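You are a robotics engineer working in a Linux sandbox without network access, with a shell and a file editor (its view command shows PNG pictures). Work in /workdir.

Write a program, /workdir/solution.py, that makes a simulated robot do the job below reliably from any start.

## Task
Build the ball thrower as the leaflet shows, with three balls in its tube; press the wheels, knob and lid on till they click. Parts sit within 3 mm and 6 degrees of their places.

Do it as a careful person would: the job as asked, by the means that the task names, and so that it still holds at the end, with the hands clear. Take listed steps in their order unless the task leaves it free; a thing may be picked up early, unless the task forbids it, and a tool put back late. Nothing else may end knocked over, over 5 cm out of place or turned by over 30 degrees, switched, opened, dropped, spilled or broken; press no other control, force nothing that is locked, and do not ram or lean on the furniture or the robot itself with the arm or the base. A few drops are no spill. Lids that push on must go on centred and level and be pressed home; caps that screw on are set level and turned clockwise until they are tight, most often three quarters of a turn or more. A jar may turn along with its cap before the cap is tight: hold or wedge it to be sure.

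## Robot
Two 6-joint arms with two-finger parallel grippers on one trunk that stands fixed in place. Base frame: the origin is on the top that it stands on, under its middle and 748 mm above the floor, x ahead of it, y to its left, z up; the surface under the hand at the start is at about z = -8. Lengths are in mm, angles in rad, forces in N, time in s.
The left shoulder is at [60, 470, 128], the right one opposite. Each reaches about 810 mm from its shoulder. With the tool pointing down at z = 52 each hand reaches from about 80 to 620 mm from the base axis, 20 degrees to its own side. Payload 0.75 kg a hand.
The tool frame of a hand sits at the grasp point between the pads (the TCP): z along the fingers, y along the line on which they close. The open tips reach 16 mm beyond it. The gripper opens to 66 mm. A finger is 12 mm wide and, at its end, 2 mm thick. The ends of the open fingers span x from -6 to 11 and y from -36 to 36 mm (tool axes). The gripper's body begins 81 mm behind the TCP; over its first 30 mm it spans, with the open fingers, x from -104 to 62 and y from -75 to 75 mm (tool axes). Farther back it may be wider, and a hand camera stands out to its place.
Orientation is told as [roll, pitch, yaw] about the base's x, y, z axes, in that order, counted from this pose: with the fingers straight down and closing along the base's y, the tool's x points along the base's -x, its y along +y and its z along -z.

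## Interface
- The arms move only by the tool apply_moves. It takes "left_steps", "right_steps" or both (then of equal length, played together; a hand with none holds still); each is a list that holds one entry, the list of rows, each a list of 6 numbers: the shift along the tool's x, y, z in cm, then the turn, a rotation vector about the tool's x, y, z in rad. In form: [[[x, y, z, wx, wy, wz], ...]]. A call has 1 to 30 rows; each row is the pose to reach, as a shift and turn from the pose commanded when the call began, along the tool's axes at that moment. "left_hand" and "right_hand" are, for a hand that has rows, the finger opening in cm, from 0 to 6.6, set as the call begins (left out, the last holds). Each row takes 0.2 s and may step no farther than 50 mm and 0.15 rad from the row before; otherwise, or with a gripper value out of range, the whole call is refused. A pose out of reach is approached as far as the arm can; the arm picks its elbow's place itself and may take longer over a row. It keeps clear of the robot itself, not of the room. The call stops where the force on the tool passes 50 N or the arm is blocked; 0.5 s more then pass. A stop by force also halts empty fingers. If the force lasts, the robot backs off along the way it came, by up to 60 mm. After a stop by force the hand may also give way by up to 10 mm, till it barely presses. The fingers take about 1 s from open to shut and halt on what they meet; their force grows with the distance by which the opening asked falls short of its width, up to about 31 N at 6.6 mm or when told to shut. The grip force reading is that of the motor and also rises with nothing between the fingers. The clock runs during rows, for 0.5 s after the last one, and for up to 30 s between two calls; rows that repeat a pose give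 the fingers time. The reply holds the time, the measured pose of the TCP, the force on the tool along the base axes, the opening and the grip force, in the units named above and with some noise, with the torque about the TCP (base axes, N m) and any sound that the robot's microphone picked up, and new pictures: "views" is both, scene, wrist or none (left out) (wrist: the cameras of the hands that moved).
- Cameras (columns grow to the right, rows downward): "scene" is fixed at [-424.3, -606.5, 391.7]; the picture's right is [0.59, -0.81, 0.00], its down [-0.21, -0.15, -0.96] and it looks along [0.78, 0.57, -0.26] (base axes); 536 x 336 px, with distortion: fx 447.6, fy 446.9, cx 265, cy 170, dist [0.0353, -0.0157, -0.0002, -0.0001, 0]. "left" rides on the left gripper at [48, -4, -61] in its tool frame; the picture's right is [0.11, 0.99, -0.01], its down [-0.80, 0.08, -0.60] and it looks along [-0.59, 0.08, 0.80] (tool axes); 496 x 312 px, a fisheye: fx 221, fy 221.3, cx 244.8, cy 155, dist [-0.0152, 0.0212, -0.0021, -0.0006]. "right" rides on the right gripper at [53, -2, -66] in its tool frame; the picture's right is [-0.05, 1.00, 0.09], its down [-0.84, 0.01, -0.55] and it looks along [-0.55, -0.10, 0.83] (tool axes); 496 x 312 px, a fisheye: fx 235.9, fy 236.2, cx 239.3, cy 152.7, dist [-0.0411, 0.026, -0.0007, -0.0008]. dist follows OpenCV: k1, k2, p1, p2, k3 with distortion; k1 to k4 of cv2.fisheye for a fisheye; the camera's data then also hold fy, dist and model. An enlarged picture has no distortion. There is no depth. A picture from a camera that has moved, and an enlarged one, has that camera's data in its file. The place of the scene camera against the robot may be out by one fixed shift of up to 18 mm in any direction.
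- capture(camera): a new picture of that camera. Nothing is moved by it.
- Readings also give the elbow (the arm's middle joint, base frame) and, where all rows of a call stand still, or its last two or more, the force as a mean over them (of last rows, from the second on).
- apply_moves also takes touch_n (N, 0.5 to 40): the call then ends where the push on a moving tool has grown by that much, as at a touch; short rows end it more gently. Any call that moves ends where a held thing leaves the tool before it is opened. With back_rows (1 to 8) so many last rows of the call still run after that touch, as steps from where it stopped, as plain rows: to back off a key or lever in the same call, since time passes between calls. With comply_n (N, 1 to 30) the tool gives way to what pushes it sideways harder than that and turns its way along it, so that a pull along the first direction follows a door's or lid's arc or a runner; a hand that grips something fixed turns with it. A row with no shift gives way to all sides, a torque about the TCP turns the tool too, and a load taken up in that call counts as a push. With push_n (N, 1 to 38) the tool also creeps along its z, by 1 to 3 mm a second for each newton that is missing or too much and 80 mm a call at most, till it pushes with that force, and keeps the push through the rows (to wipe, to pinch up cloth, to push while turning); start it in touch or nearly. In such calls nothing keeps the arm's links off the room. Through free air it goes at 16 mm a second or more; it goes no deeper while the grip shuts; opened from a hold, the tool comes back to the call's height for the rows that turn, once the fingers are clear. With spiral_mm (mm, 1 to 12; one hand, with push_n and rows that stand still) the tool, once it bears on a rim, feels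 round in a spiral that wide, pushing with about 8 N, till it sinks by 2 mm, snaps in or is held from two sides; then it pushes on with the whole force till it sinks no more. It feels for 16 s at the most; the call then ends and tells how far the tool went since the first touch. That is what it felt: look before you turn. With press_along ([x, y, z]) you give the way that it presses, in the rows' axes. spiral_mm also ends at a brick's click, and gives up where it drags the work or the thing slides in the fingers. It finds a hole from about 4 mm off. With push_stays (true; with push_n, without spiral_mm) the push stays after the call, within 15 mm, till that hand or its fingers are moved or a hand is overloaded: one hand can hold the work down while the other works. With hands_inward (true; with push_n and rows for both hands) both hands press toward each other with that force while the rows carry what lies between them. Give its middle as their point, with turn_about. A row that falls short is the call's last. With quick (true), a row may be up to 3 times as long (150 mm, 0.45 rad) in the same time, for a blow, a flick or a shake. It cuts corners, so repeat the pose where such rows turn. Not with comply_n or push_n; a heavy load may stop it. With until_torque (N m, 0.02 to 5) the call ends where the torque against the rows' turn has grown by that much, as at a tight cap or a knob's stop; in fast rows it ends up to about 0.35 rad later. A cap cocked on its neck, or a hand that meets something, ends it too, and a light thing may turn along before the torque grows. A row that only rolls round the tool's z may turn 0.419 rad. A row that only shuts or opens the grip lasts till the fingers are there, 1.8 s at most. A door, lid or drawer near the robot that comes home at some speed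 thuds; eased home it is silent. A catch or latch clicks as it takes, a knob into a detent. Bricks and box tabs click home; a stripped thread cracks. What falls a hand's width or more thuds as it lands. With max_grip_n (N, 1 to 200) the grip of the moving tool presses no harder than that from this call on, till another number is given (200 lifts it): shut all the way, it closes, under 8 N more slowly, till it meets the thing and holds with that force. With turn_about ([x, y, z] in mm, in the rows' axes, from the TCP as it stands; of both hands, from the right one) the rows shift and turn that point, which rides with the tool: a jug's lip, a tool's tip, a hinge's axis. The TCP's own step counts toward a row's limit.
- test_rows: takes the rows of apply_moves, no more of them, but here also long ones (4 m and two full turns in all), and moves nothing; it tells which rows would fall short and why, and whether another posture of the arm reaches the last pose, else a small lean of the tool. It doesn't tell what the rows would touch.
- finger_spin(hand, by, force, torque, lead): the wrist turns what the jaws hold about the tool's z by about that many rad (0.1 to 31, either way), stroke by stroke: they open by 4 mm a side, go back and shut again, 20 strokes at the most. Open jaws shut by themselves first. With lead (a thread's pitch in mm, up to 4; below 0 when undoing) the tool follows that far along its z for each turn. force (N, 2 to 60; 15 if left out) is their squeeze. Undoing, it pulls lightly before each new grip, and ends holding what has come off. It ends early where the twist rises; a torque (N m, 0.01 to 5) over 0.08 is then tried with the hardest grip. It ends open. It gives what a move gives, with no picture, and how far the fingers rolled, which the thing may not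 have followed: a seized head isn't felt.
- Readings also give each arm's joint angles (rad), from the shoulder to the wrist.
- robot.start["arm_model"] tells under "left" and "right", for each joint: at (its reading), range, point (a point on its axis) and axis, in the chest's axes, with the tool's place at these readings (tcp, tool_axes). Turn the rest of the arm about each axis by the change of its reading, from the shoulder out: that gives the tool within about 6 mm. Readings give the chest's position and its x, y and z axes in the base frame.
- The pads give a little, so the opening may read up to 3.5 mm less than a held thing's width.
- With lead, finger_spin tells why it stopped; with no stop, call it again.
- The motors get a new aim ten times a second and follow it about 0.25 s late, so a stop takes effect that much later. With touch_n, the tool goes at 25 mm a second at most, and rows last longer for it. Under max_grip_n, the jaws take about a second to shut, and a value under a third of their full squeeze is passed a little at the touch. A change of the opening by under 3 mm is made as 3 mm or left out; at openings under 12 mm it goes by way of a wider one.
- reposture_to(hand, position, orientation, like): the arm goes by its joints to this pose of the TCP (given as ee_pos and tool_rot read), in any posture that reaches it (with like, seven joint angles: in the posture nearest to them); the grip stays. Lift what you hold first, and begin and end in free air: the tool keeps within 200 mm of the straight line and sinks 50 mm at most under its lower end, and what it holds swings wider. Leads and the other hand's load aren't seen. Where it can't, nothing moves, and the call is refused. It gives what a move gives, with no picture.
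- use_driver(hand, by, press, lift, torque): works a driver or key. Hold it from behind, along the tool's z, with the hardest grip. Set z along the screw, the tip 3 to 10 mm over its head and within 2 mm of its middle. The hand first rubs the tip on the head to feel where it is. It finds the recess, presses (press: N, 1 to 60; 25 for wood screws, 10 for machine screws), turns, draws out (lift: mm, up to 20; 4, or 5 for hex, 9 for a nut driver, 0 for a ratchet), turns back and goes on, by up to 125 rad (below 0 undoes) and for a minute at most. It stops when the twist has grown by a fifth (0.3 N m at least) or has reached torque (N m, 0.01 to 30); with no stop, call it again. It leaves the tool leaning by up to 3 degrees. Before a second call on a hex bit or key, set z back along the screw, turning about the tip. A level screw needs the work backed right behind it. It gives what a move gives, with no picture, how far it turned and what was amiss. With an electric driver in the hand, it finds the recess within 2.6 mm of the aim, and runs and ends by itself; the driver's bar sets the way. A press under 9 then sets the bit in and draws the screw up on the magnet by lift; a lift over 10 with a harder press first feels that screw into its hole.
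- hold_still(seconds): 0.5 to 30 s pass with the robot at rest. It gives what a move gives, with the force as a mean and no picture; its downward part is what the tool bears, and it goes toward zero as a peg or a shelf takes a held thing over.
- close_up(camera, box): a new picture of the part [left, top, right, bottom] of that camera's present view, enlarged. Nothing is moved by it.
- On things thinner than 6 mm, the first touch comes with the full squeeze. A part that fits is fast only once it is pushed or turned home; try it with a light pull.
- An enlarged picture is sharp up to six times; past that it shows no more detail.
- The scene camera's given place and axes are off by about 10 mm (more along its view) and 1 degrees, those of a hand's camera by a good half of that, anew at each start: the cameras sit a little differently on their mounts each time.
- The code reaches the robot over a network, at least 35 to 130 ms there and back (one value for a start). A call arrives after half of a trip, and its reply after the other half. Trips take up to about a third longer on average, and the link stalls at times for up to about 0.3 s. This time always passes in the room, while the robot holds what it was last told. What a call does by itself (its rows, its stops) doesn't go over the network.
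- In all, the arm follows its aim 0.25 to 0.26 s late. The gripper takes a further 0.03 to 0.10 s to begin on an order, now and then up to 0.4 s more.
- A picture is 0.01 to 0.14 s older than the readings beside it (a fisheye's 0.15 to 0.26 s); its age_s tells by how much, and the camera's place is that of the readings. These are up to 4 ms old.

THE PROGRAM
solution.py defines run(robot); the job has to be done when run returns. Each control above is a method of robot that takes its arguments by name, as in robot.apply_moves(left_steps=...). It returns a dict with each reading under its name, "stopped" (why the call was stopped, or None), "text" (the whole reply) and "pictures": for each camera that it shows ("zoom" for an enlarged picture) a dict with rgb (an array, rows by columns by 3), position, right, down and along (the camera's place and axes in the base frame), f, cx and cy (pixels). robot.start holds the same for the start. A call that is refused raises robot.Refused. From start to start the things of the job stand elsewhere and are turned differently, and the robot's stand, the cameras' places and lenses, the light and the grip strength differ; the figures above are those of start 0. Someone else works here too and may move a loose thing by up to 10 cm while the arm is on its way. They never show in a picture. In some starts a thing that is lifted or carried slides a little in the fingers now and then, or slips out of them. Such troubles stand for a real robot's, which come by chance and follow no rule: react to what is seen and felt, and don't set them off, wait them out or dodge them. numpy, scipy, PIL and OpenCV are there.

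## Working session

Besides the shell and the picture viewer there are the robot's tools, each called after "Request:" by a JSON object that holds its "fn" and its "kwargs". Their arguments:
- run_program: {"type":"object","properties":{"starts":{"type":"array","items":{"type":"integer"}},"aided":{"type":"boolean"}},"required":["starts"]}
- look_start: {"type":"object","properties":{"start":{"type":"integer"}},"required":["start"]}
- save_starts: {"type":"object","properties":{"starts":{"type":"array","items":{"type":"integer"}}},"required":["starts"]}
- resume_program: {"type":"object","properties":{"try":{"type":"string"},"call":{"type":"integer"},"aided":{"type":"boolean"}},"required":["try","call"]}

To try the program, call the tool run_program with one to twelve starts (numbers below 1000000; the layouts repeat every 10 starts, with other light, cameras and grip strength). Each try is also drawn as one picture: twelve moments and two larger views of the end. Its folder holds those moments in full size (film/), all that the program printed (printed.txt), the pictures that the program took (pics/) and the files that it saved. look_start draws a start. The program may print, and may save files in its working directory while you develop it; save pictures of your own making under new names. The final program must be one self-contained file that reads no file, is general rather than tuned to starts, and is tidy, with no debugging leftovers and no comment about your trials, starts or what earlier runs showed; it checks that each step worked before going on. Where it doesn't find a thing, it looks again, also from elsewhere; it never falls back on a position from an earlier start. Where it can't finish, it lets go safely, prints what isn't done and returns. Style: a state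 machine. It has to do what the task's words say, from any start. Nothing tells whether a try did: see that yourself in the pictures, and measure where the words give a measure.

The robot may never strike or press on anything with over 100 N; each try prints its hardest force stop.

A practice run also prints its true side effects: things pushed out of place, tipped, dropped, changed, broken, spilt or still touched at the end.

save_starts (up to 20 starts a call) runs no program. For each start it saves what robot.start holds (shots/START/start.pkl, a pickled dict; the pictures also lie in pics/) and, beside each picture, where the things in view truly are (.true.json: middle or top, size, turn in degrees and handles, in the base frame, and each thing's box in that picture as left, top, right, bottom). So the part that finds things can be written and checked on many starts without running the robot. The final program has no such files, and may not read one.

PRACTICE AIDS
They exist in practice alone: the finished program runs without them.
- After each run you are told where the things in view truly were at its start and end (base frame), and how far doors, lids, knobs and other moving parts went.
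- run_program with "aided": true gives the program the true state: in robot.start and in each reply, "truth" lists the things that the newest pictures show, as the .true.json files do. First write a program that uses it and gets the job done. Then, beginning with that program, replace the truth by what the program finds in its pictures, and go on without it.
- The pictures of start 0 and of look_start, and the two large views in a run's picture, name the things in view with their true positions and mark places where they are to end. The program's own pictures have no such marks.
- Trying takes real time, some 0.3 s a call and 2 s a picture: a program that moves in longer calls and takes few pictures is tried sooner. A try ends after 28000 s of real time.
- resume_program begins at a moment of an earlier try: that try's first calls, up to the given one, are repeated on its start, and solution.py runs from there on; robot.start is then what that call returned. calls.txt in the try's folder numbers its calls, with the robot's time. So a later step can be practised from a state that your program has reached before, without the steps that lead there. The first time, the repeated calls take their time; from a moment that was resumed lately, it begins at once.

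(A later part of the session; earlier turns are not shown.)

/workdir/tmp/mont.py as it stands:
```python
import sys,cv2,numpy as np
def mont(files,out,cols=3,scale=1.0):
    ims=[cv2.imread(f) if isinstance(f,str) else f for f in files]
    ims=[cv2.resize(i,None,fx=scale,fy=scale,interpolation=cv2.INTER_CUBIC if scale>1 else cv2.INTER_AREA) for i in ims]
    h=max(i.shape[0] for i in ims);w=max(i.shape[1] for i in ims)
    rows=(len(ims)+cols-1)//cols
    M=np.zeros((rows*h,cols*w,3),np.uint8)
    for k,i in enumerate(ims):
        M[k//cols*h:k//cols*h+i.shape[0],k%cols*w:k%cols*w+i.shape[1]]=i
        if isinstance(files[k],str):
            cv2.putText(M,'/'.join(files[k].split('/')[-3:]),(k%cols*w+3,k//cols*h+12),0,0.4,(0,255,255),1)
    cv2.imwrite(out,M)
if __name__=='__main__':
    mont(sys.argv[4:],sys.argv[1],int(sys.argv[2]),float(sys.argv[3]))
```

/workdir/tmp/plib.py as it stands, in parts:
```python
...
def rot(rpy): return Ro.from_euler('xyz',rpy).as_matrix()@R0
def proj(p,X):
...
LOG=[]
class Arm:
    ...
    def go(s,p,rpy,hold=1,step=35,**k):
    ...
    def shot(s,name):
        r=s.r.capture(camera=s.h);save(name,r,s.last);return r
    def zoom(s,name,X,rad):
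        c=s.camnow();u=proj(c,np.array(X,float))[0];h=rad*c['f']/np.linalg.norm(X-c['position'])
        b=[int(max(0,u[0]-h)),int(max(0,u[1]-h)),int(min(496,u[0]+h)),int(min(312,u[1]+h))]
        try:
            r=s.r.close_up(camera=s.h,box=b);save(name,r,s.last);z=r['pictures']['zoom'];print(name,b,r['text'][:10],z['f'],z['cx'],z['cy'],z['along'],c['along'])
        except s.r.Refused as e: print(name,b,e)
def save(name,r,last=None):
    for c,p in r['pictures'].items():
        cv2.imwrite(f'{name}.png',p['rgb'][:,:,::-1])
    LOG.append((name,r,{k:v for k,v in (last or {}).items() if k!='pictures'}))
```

Request:
{"fn": "run_program", "kwargs": {"starts": [0], "aided": true}}

```text
start 0: the program ran to its end; ended at 9 s after 20 calls; force stops 0; side effects: none; picture: runs/003_start0/film.png
truly, at the start (base frame, mm): thrower base middle [305.0, 43.0, 60.0], turned -91.0 degrees; white ball chute middle [82.0, 229.0, 13.0], turned -42.0 degrees; wheel motor middle [155.0, -180.0, 24.0], turned -113.0 degrees; wheel motor middle [172.0, -280.0, 24.0], turned -99.0 degrees; orange ramp middle [189.0, 434.0, 21.0], turned 17.0 degrees; red wheel guard middle [493.0, -216.0, 39.0], turned -19.0 degrees; battery pack middle [387.0, -252.0, 20.0], turned -168.0 degrees; clear feed tube middle [263.0, 400.0, 62.0], turned -96.0 degrees; yellow practice ball middle [414.0, 379.0, 22.0], turned 27.0 degrees; yellow practice ball middle [405.0, 338.0, 24.0], turned 119.0 degrees; yellow practice ball middle [382.0, 274.0, 24.0], turned -115.0 degrees; green throwing wheel middle [273.0, -229.0, 2.0], turned -109.0 degrees; green throwing wheel middle [392.0, -186.0, 2.0], turned -106.0 degrees; white speed knob middle [171.0, 237.0, 3.0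], turned -53.0 degrees; blue tube lid middle [247.0, 286.0, 2.0], turned -75.0 degrees; leaflet middle [563.0, 123.0, 117.0], turned -96.0 degrees
truly, at the end (base frame, mm): thrower base middle [305.0, 43.0, 60.0], turned -91.0 degrees; white ball chute middle [82.0, 229.0, 13.0], turned -42.0 degrees; wheel motor middle [155.0, -180.0, 24.0], turned -113.0 degrees; wheel motor middle [172.0, -280.0, 24.0], turned -99.0 degrees; orange ramp middle [189.0, 434.0, 21.0], turned 17.0 degrees; red wheel guard middle [493.0, -216.0, 39.0], turned -19.0 degrees; battery pack middle [387.0, -252.0, 20.0], turned -168.0 degrees; clear feed tube middle [263.0, 400.0, 62.0], turned -96.0 degrees; yellow practice ball middle [414.0, 379.0, 22.0], turned 27.0 degrees; yellow practice ball middle [405.0, 338.0, 24.0], turned 119.0 degrees; yellow practice ball middle [382.0, 274.0, 24.0], turned -115.0 degrees; green throwing wheel middle [273.0, -229.0, 2.0], turned -109.0 degrees; green throwing wheel middle [392.0, -186.0, 2.0], turned -106.0 degrees; blue tube lid middle [247.0, 286.0, 2.0], turned -75.0 degrees; leaflet middle [563.0, 123.0, 117.0], turned -96.0 degrees; ball holder middle [405.0, 338.0, -1.0], turned -110.0 degrees
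go left [359.257 289.207 235.   ] [ 0.   -0.55 -0.1 ] err [-0.857  0.093 -1.4  ] [-0.005  0.005  0.004] F [1.8, -1.6, 1.1] None
p00 [191, 148, 262, 219] 6.66 times 1472.9 377.4 47.6 [ 0.925 -0.018 -0.379] [ 0.925 -0.017 -0.378]
p04 [195, 91, 269, 165] 6.42 times 1418.8 335.0 430.5 [ 0.925 -0.018 -0.379] [ 0.925 -0.017 -0.378]
p08 [201, 33, 275, 107] 5.53 times 1221.7 291.2 765.3 [ 0.925 -0.018 -0.379] [ 0.925 -0.017 -0.378]
go left [349.223 193.733 235.   ] [ 0.   -0.55 -0.1 ] err [-3.023  3.367 -0.7  ] [-0.007 -0.002  0.001] F [-1.1, 2.5, -0.7] None
p01 [191, 147, 261, 217] 6.78 times 1497.8 382.9 55.0 [ 0.928 -0.022 -0.372] [ 0.928 -0.022 -0.372]
p05 [194, 90, 268, 164] 6.40 times 1414.2 341.8 437.0 [ 0.928 -0.022 -0.372] [ 0.928 -0.022 -0.372]
p09 [200, 33, 273, 106] 5.59 times 1235.3 301.6 774.5 [ 0.928 -0.022 -0.372] [ 0.928 -0.022 -0.372]
go left [339.188  98.259 235.   ] [ 0.   -0.55 -0.1 ] err [-1.588  2.641  0.7  ] [-0.004 -0.002 -0.003] F [-1.0, 2.2, -1.0] None
p02 [191, 146, 262, 216] 6.69 times 1477.8 377.8 64.6 [ 0.928 -0.021 -0.371] [ 0.928 -0.023 -0.372]
p06 [194, 89, 268, 163] 6.40 times 1414.2 341.8 443.7 [ 0.928 -0.021 -0.371] [ 0.928 -0.023 -0.372]
p10 [200, 31, 274, 105] 5.48 times 1210.0 297.5 774.2 [ 0.928 -0.021 -0.371] [ 0.928 -0.023 -0.372]
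go left [329.153   2.785 235.   ] [ 0.   -0.55 -0.1 ] err [-1.253  2.015  1.1  ] [-0.001 -0.003 -0.001] F [-1.0, 4.6, -1.7] None
p03 [191, 145, 261, 216] 6.69 times 1477.8 381.1 68.3 [ 0.929 -0.019 -0.37 ] [ 0.929 -0.019 -0.371]
p07 [194, 88, 268, 162] 6.39 times 1412.0 342.1 450.1 [ 0.929 -0.019 -0.37 ] [ 0.929 -0.019 -0.371]
p11 [200, 31, 274, 104] 5.54 times 1225.0 298.1 783.9 [ 0.929 -0.019 -0.37 ] [ 0.929 -0.019 -0.371]
```

```bash
cd /workdir; cd runs/003_start0; cat printed.txt; python3 -c "
import sys,cv2,glob;sys.path.insert(0,'../../tmp')
from mont import mont
mont([cv2.imread(f)[::-1,::-1].copy() for f in sorted(glob.glob('p??.png'))],'../../tmp/m.png',4,1)"
```

```text
go left [359.257 289.207 235.   ] [ 0.   -0.55 -0.1 ] err [-0.857  0.093 -1.4  ] [-0.005  0.005  0.004] F [1.8, -1.6, 1.1] None
p00 [191, 148, 262, 219] 6.66 times 1472.9 377.4 47.6 [ 0.925 -0.018 -0.379] [ 0.925 -0.017 -0.378]
p04 [195, 91, 269, 165] 6.42 times 1418.8 335.0 430.5 [ 0.925 -0.018 -0.379] [ 0.925 -0.017 -0.378]
p08 [201, 33, 275, 107] 5.53 times 1221.7 291.2 765.3 [ 0.925 -0.018 -0.379] [ 0.925 -0.017 -0.378]
go left [349.223 193.733 235.   ] [ 0.   -0.55 -0.1 ] err [-3.023  3.367 -0.7  ] [-0.007 -0.002  0.001] F [-1.1, 2.5, -0.7] None
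p01 [191, 147, 261, 217] 6.78 times 1497.8 382.9 55.0 [ 0.928 -0.022 -0.372] [ 0.928 -0.022 -0.372]
p05 [194, 90, 268, 164] 6.40 times 1414.2 341.8 437.0 [ 0.928 -0.022 -0.372] [ 0.928 -0.022 -0.372]
p09 [200, 33, 273, 106] 5.59 times 1235.3 301.6 774.5 [ 0.928 -0.022 -0.372] [ 0.928 -0.022 -0.372]
go left [339.188  98.259 235.   ] [ 0.   -0.55 -0.1 ] err [-1.588  2.641  0.7  ] [-0.004 -0.002 -0.003] F [-1.0, 2.2, -1.0] None
p02 [191, 146, 262, 216] 6.69 times 1477.8 377.8 64.6 [ 0.928 -0.021 -0.371] [ 0.928 -0.023 -0.372]
p06 [194, 89, 268, 163] 6.40 times 1414.2 341.8 443.7 [ 0.928 -0.021 -0.371] [ 0.928 -0.023 -0.372]
p10 [200, 31, 274, 105] 5.48 times 1210.0 297.5 774.2 [ 0.928 -0.021 -0.371] [ 0.928 -0.023 -0.372]
go left [329.153   2.785 235.   ] [ 0.   -0.55 -0.1 ] err [-1.253  2.015  1.1  ] [-0.001 -0.003 -0.001] F [-1.0, 4.6, -1.7] None
p03 [191, 145, 261, 216] 6.69 times 1477.8 381.1 68.3 [ 0.929 -0.019 -0.37 ] [ 0.929 -0.019 -0.371]
p07 [194, 88, 268, 162] 6.39 times 1412.0 342.1 450.1 [ 0.929 -0.019 -0.37 ] [ 0.929 -0.019 -0.371]
p11 [200, 31, 274, 104] 5.54 times 1225.0 298.1 783.9 [ 0.929 -0.019 -0.37 ] [ 0.929 -0.019 -0.371]
```

View /workdir/tmp/m.png

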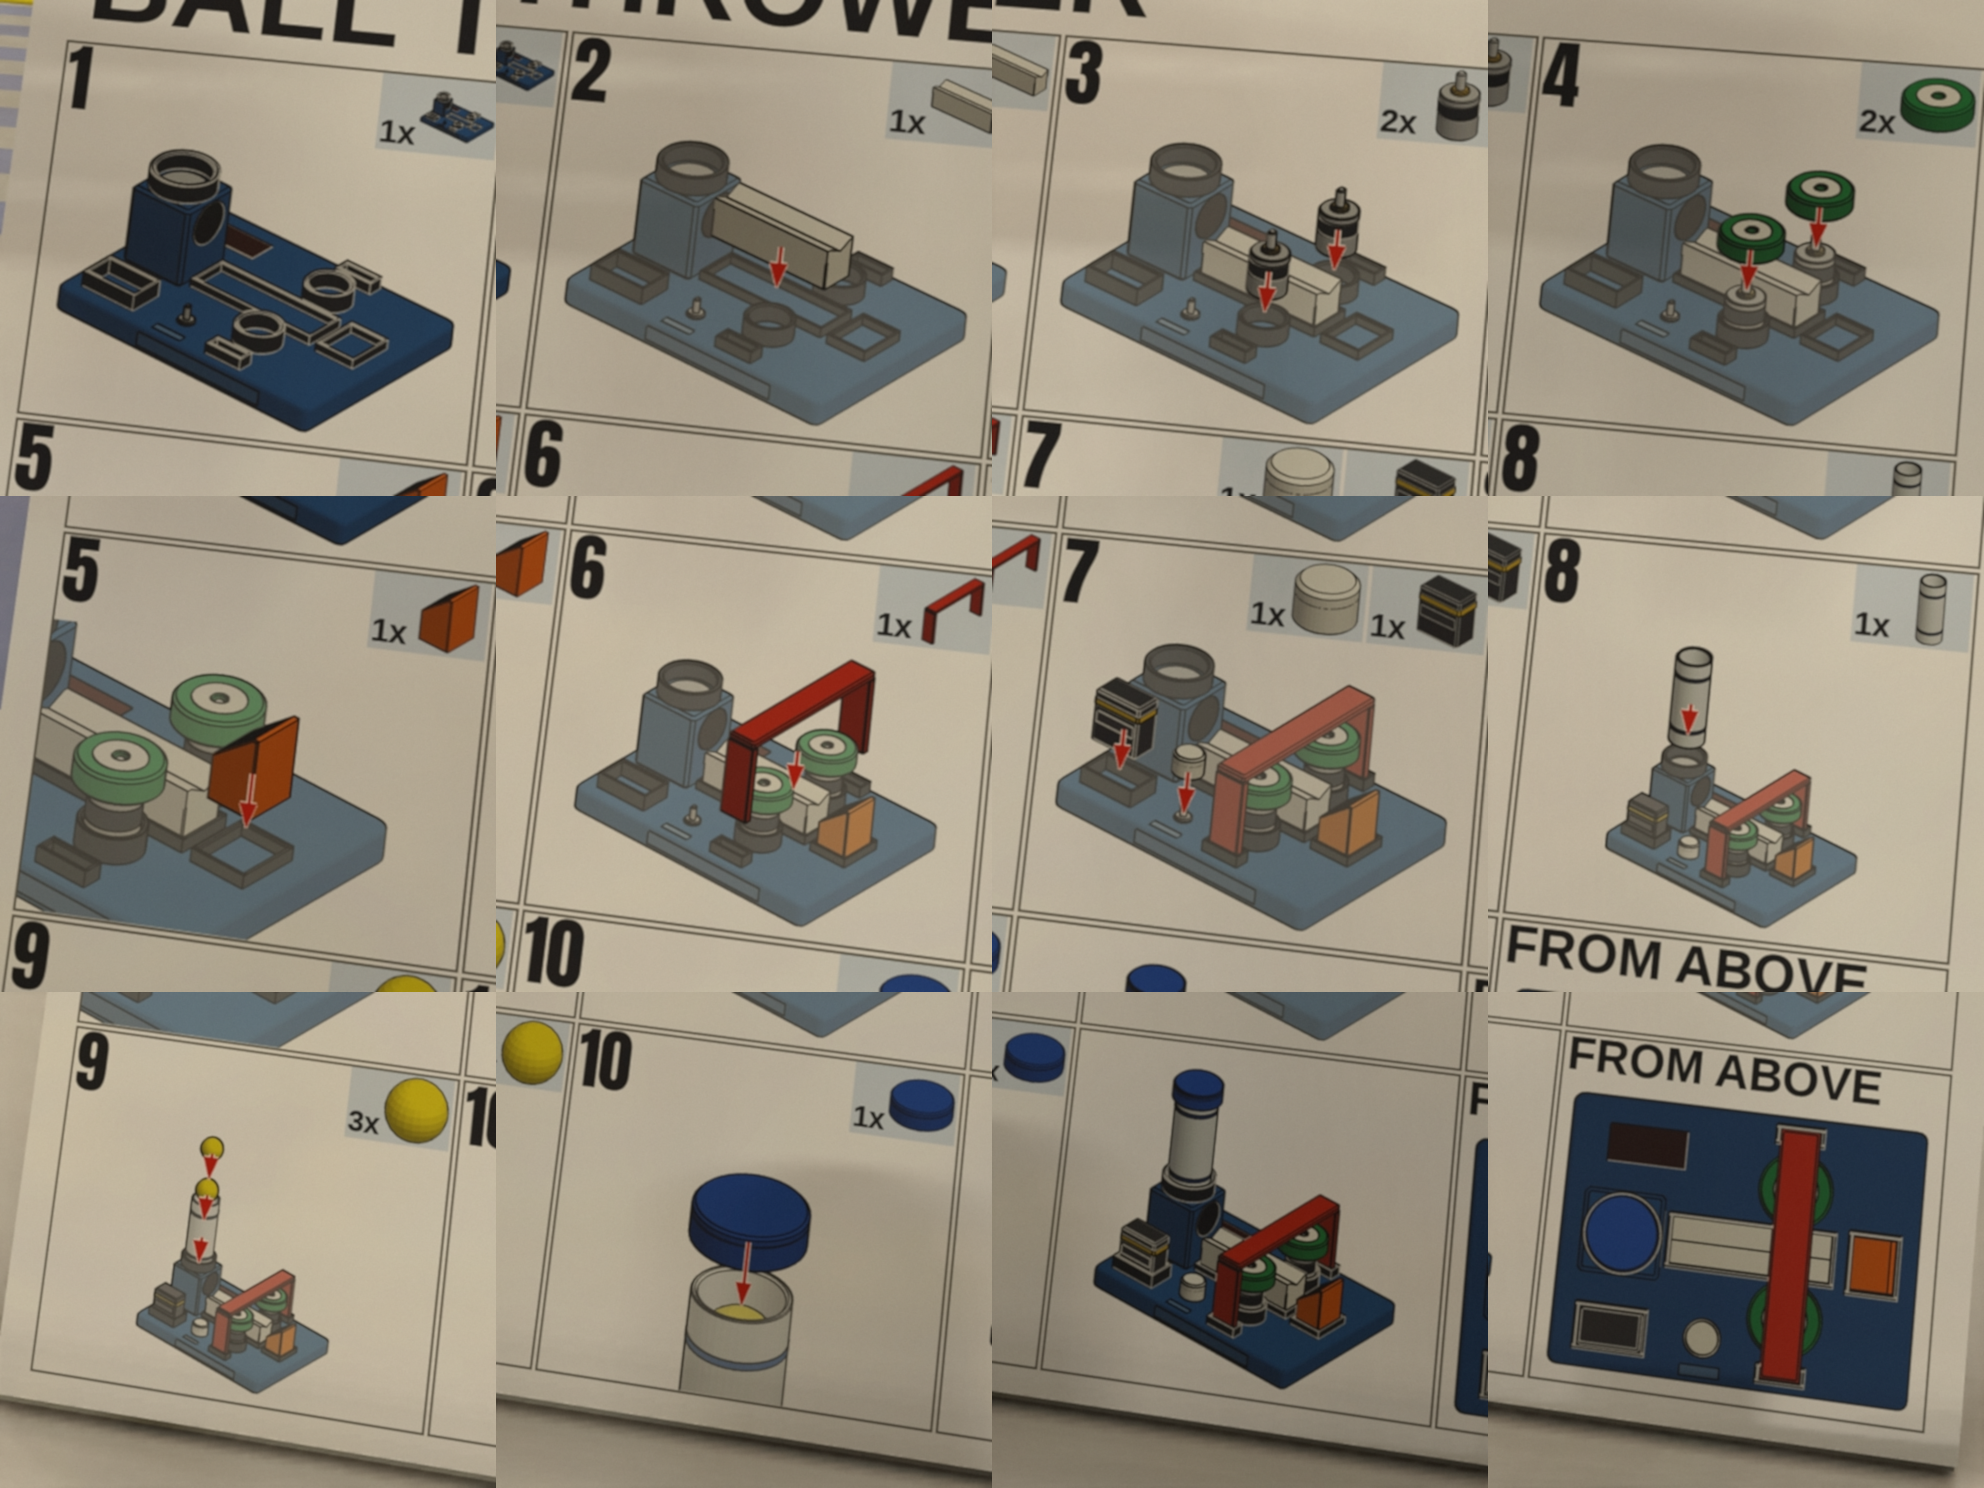

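```bash
cd /workdir; cat >> tmp/plib.py <<'E'
def look(A,X,dist,pitch,yaw,off=0.33):
    R=rot([0,pitch,yaw]);d=R@np.array([-np.sin(0.62-off),0,np.cos(0.62-off)])
    p=np.array(X,float)-d*dist-R@A.cp
    A.go(p,[0,pitch,yaw],hold=2)
def things(robot,name): return [t for t in robot.start['truth'] if name in t['name']]
E
cat tmp/plib.py - > solution.py <<'E'
def run(robot):
    L=Arm(robot,'left');Rr=Arm(robot,'right')
    for A,name,rad,views in [(L,'chute',70,[(0.2,-1.2),(-0.5,-2.2)]),(L,'knob',22,[(0.2,-0.5),(-0.4,-1.2)]),(L,'lid',40,[(0.2,0),(-0.4,-1.2)]),(L,'ramp',42,[(0.3,0),(0.1,2.)]),(L,'feed tube',75,[(0.2,0),(-0.3,-0.3)]),(L,'practice',60,[(0.2,0),(-0.4,-0.3)]),
        (Rr,'motor',40,[(0.2,0.5),(-0.45,1.2)]),(Rr,'throwing',38,[(0.25,0),(-0.35,0.8)]),(Rr,'battery',45,[(0.2,0),(-0.4,0.8)]),(Rr,'guard',110,[(0.2,0),(-0.4,0.4)])]:
        t=things(robot,name)[0];X=np.array(t['centre'])
        for i,(p,y) in enumerate(views):
            look(A,X,290,p,y);A.zoom(name.replace(' ','')+str(i),X,rad)
    pickle.dump(LOG,open('log.pkl','wb'))
E
```

```text
(no output)
```

Request:
{"fn": "run_program", "kwargs": {"starts": [0], "aided": true}}

```text
start 0: the program ran to its end; ended at 58 s after 40 calls; force stops 0; side effects: none; picture: runs/004_start0/film.png
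truly, at the start (base frame, mm): thrower base middle [305.0, 43.0, 60.0], turned -91.0 degrees; white ball chute middle [82.0, 229.0, 13.0], turned -42.0 degrees; wheel motor middle [155.0, -180.0, 24.0], turned -113.0 degrees; wheel motor middle [172.0, -280.0, 24.0], turned -99.0 degrees; orange ramp middle [189.0, 434.0, 21.0], turned 17.0 degrees; red wheel guard middle [493.0, -216.0, 39.0], turned -19.0 degrees; battery pack middle [387.0, -252.0, 20.0], turned -168.0 degrees; clear feed tube middle [263.0, 400.0, 62.0], turned -96.0 degrees; yellow practice ball middle [414.0, 379.0, 22.0], turned 27.0 degrees; yellow practice ball middle [405.0, 338.0, 24.0], turned 119.0 degrees; yellow practice ball middle [382.0, 274.0, 24.0], turned -115.0 degrees; green throwing wheel middle [273.0, -229.0, 2.0], turned -109.0 degrees; green throwing wheel middle [392.0, -186.0, 2.0], turned -106.0 degrees; white speed knob middle [171.0, 237.0, 3.0], turned -53.0 degrees; blue tube lid middle [247.0, 286.0, 2.0], turned -75.0 degrees; leaflet middle [563.0, 123.0, 117.0], turned -96.0 degrees
truly, at the end (base frame, mm): thrower base middle [305.0, 43.0, 60.0], turned -91.0 degrees; white ball chute middle [82.0, 229.0, 13.0], turned -42.0 degrees; wheel motor middle [155.0, -180.0, 24.0], turned -113.0 degrees; wheel motor middle [172.0, -280.0, 24.0], turned -99.0 degrees; orange ramp middle [189.0, 434.0, 21.0], turned 17.0 degrees; red wheel guard middle [493.0, -216.0, 39.0], turned -19.0 degrees; battery pack middle [387.0, -252.0, 20.0], turned -168.0 degrees; clear feed tube middle [263.0, 400.0, 62.0], turned -96.0 degrees; yellow practice ball middle [414.0, 379.0, 22.0], turned 27.0 degrees; yellow practice ball middle [405.0, 338.0, 24.0], turned 119.0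 degrees; yellow practice ball middle [382.0, 274.0, 24.0], turned -115.0 degrees; green throwing wheel middle [273.0, -229.0, 2.0], turned -109.0 degrees; green throwing wheel middle [392.0, -186.0, 2.0], turned -106.0 degrees; white speed knob middle [171.0, 237.0, 3.0], turned -53.0 degrees; blue tube lid middle [247.0, 286.0, 2.0], turned -75.0 degrees; ball holder middle [405.0, 338.0, -1.0], turned -110.0 degrees
[-1.707  1.019 -0.384] [-0.012 -0.012  0.005] F [0.9, -0.2, 1.6] None
feedtube1 [179, 19, 293, 133] 3.53 times 781.1 286.9 573.9 [ 0.795 -0.174 -0.581] [ 0.795 -0.172 -0.582]
go left [423.141 382.933 241.468] [0.  0.2 0. ] err [-2.541  0.367 -1.168] [-0.017  0.    -0.005] F [-3.1, -0.2, -1.4] None
practice0 [191, 33, 283, 125] 4.53 times 1001.3 289.5 632.3 [ 0.422  0.059 -0.905] [ 0.422  0.06  -0.905]
go left [303.984 417.149 208.296] [ 0.  -0.4 -0.3] err [-0.884 -0.649 -0.796] [-0.016 -0.002  0.005] F [2.0, -0.9, -0.2] None
practice1 [192, 32, 283, 123] 4.56 times 1008.1 287.2 642.8 [ 0.842 -0.188 -0.506] [ 0.841 -0.19  -0.507]
go right [ 164.25  -171.607  238.283] [0.  0.2 0.5] err [-1.05  -1.793 -2.983] [-0.021 -0.003 -0.008] F [-1.3, -2.2, -1.8] None
motor0 [233, 52, 299, 118] 6.53 times 1539.3 54.8 723.6 [ 0.382  0.074 -0.921] [ 0.383  0.075 -0.921]
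go right [ 108.78  -290.797  201.935] [ 0.   -0.45  1.2 ] err [ 1.02   0.797 -0.735] [-0.016  0.003  0.003] F [0.8, 0.3, 1.5] None
motor1 [232, 51, 297, 117] 6.53 times 1539.3 66.0 730.5 [ 0.409  0.755 -0.513] [ 0.409  0.755 -0.513]
go right [ 295.836 -226.069  215.409] [0.   0.25 0.  ] err [-1.736 -2.131 -2.409] [-0.012 -0.006  0.   ] F [-0.9, -1.3, -1.8] None
throwing0 [234, 53, 297, 116] 6.85 times 1614.8 50.3 749.2 [ 0.33  -0.108 -0.938] [ 0.329 -0.107 -0.938]
go right [ 200.076 -299.879  191.028] [ 0.   -0.35  0.8 ] err [ 1.124 -0.021 -0.928] [-0.007  0.004 -0.004] F [1.4, 0.5, 1.6] None
throwing1 [233, 53, 295, 116] 6.87 times 1620.7 60.9 750.2 [ 0.63   0.496 -0.597] [ 0.63   0.497 -0.597]
go right [ 399.142 -249.069  234.283] [0.  0.2 0. ] err [-0.442 -0.231 -0.783] [-0.012 -0.004  0.005] F [-3.4, -1.4, -1.2] None
battery0 [227, 47, 301, 120] 5.86 times 1383.4 85.6 689.0 [ 0.376 -0.106 -0.921] [ 0.375 -0.105 -0.921]
go right [ 307.582 -329.565  203.711] [ 0.  -0.4  0.8] err [ 0.918  0.265 -0.511] [-0.01   0.009  0.003] F [2.5, 0.6, 0.7] None
battery1 [227, 48, 300, 122] 5.83 times 1374.9 90.0 676.3 [ 0.647  0.517 -0.561] [ 0.647  0.518 -0.56 ]
go right [ 505.142 -213.069  253.283] [0.  0.2 0. ] err [-15.642  -8.431  -7.283] [ 0.028 -0.086  0.089] F [-4.9, -3.5, -4.7] None
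guard0 [172, 0, 356, 175] 2.08 times 489.6 172.1 433.9 [ 0.452 -0.035 -0.891] [ 0.453 -0.034 -0.891]
go right [ 389.646 -256.515  222.711] [ 0.  -0.4  0.4] err [-13.346 -20.485 -16.911] [-0.012 -0.054  0.082] F [2.3, 1.0, 1.6] None
guard1 [177, 7, 356, 186] 2.17 times 512.8 163.0 415.1 [ 0.807  0.301 -0.508] [ 0.807  0.302 -0.507]
```

```bash
cd /workdir; cd runs/004_start0; python3 ../../tmp/mont.py ../../tmp/m.png 5 0.8 *[01].png
```

```text
(no output)
```

View /workdir/tmp/m.png

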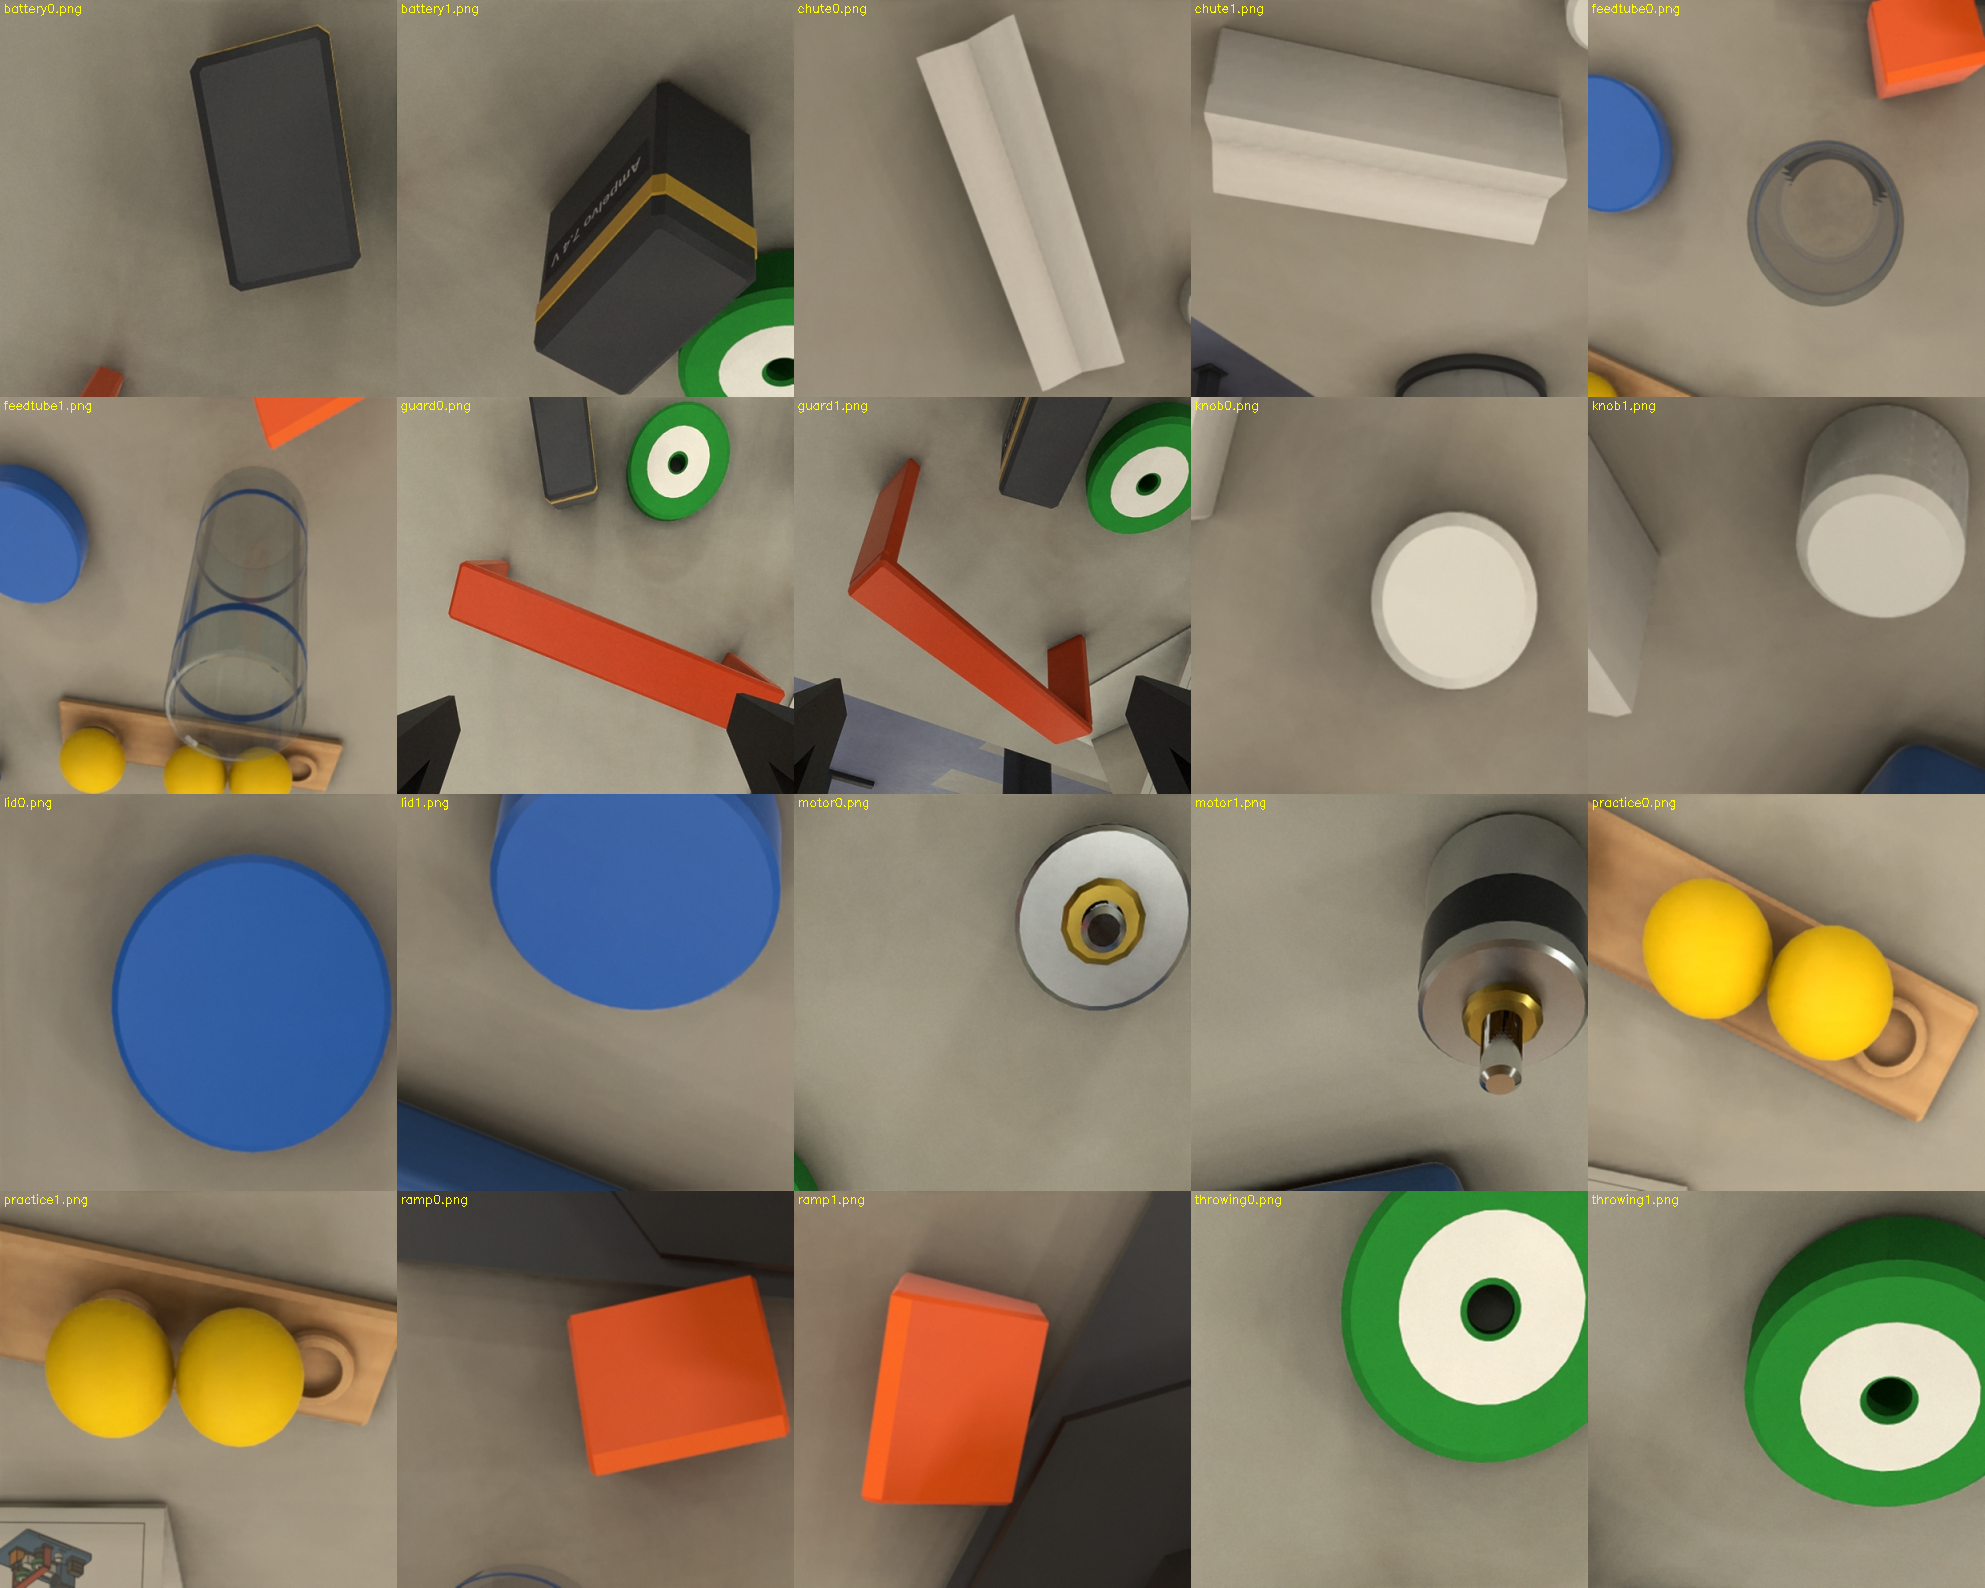

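```bash
cd /workdir; sed -i "s/        print('go',s.h,p,np.array(rpy).*/        MOV.append((s.h,p,R,{k:v for k,v in r.items() if k not in ('pictures','truth')}))/; s/^LOG=\[\]/LOG=[];MOV=[]/; s/;print(name,b,r\['text'\]\[:10\].*//" tmp/plib.py
cat tmp/plib.py - > solution.py <<'E'
def szoom(robot,name,X,rad):
    c=robot.start['pictures']['scene'];u=proj(c,np.array(X,float))[0];h=rad*c['f']/np.linalg.norm(X-c['position'])
    b=[int(max(0,u[0]-h)),int(max(0,u[1]-h)),int(min(536,u[0]+h)),int(min(336,u[1]+h))]
    return robot.close_up(camera='scene',box=b)
def run(robot):
    L=Arm(robot,'left');Rr=Arm(robot,'right')
    c=robot.start['pictures']['scene']['position']
    P=np.array([300,250,330.]);d=P-c;a=np.arctan2(d[1],d[0])
    L.go([344,72,330],[0,0,0])
    for i,(y,w) in enumerate([(a,6.6),(a,3.0),(a,0),(a-np.pi/2,0),(a-np.pi,6.6)]):
        L.go(P,[0,0,y],hold=6,left_hand=w)
        save(f'g{i}',szoom(robot,'',P+[0,0,90],140),L.last)
        save(f'h{i}',szoom(robot,'',P+[0,0,25],65),L.last)
        L.shot(f'f{i}')
    L.go(P,[0,0,0])
    rng=np.random.default_rng(0)
    B=np.array(things(robot,'base')[0]['centre']);B[2]=15
    for A,sg in [(L,1),(Rr,-1)]:
        A.go([280,sg*200,260],[0,0,0])
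        for i in range(36):
            X=B+[rng.uniform(-60,40),sg*rng.uniform(-20,110),0]
            dist=rng.uniform(270,370);pitch=rng.uniform(-.3,.3);yaw=-sg*rng.uniform(-.6,1.7)
            R=rot([0,pitch,yaw]);d=R@np.array([-np.sin(0.3),0,np.cos(0.3)]);p=X-d*dist-R@A.cp
            p[2]=max(p[2],185)
            while np.linalg.norm(p-R[:,2]*200-[60,470*sg,128])>590: p[:2]+=(np.array([60,470*sg])-p[:2])*0.03
            A.go(p,[rng.uniform(-.25,.1)*sg,pitch,yaw],hold=3);A.shot(f'{A.h}{i:02d}')
            if i%2==0: A.zoom(f'z{A.h}{i:02d}',B+[rng.uniform(-50,50),rng.uniform(-80,80),0],100)
        A.go([280,sg*200,260],[0,0,0]);A.go([330,sg*450,260],[0,0,0])
    pickle.dump((LOG,MOV,robot.start),open('log.pkl','wb'))
E
```

```text
(no output)
```

Request:
{"fn": "run_program", "kwargs": {"starts": [0], "aided": true}}

```text
start 0: the program ran to its end; ended at 237 s after 208 calls; force stops 0; side effects: none; picture: runs/005_start0/film.png
truly, at the start (base frame, mm): thrower base middle [305.0, 43.0, 60.0], turned -91.0 degrees; white ball chute middle [82.0, 229.0, 13.0], turned -42.0 degrees; wheel motor middle [155.0, -180.0, 24.0], turned -113.0 degrees; wheel motor middle [172.0, -280.0, 24.0], turned -99.0 degrees; orange ramp middle [189.0, 434.0, 21.0], turned 17.0 degrees; red wheel guard middle [493.0, -216.0, 39.0], turned -19.0 degrees; battery pack middle [387.0, -252.0, 20.0], turned -168.0 degrees; clear feed tube middle [263.0, 400.0, 62.0], turned -96.0 degrees; yellow practice ball middle [414.0, 379.0, 22.0], turned 27.0 degrees; yellow practice ball middle [405.0, 338.0, 24.0], turned 119.0 degrees; yellow practice ball middle [382.0, 274.0, 24.0], turned -115.0 degrees; green throwing wheel middle [273.0, -229.0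, 2.0], turned -109.0 degrees; green throwing wheel middle [392.0, -186.0, 2.0], turned -106.0 degrees; white speed knob middle [171.0, 237.0, 3.0], turned -53.0 degrees; blue tube lid middle [247.0, 286.0, 2.0], turned -75.0 degrees; leaflet middle [563.0, 123.0, 117.0], turned -96.0 degrees
truly, at the end (base frame, mm): thrower base middle [305.0, 43.0, 60.0], turned -91.0 degrees; white ball chute middle [82.0, 229.0, 13.0], turned -42.0 degrees; wheel motor middle [155.0, -180.0, 24.0], turned -113.0 degrees; wheel motor middle [172.0, -280.0, 24.0], turned -99.0 degrees; orange ramp middle [189.0, 434.0, 21.0], turned 17.0 degrees; red wheel guard middle [493.0, -216.0, 39.0], turned -19.0 degrees; battery pack middle [387.0, -252.0, 20.0], turned -168.0 degrees; clear feed tube middle [263.0, 400.0, 62.0], turned -96.0 degrees; yellow practice ball middle [414.0, 379.0, 22.0], turned 27.0 degrees; yellow practice ball middle [405.0, 338.0, 24.0], turned 119.0 degrees; yellow practice ball middle [382.0, 274.0, 24.0], turned -115.0 degrees; green throwing wheel middle [273.0, -229.0, 2.0], turned -109.0 degrees; green throwing wheel middle [392.0, -186.0, 2.0], turned -106.0 degrees; white speed knob middle [171.0, 237.0, 3.0], turned -53.0 degrees; blue tube lid middle [247.0, 286.0, 2.0], turned -75.0 degrees; ball holder middle [405.0, 338.0, -1.0], turned -110.0 degrees
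```

```bash
cd /workdir; cd runs/005_start0; python3 ../../tmp/mont.py ../../tmp/m.png 4 1 g[0234].png h[0123].png f[0124].png
```

```text
(no output)
```

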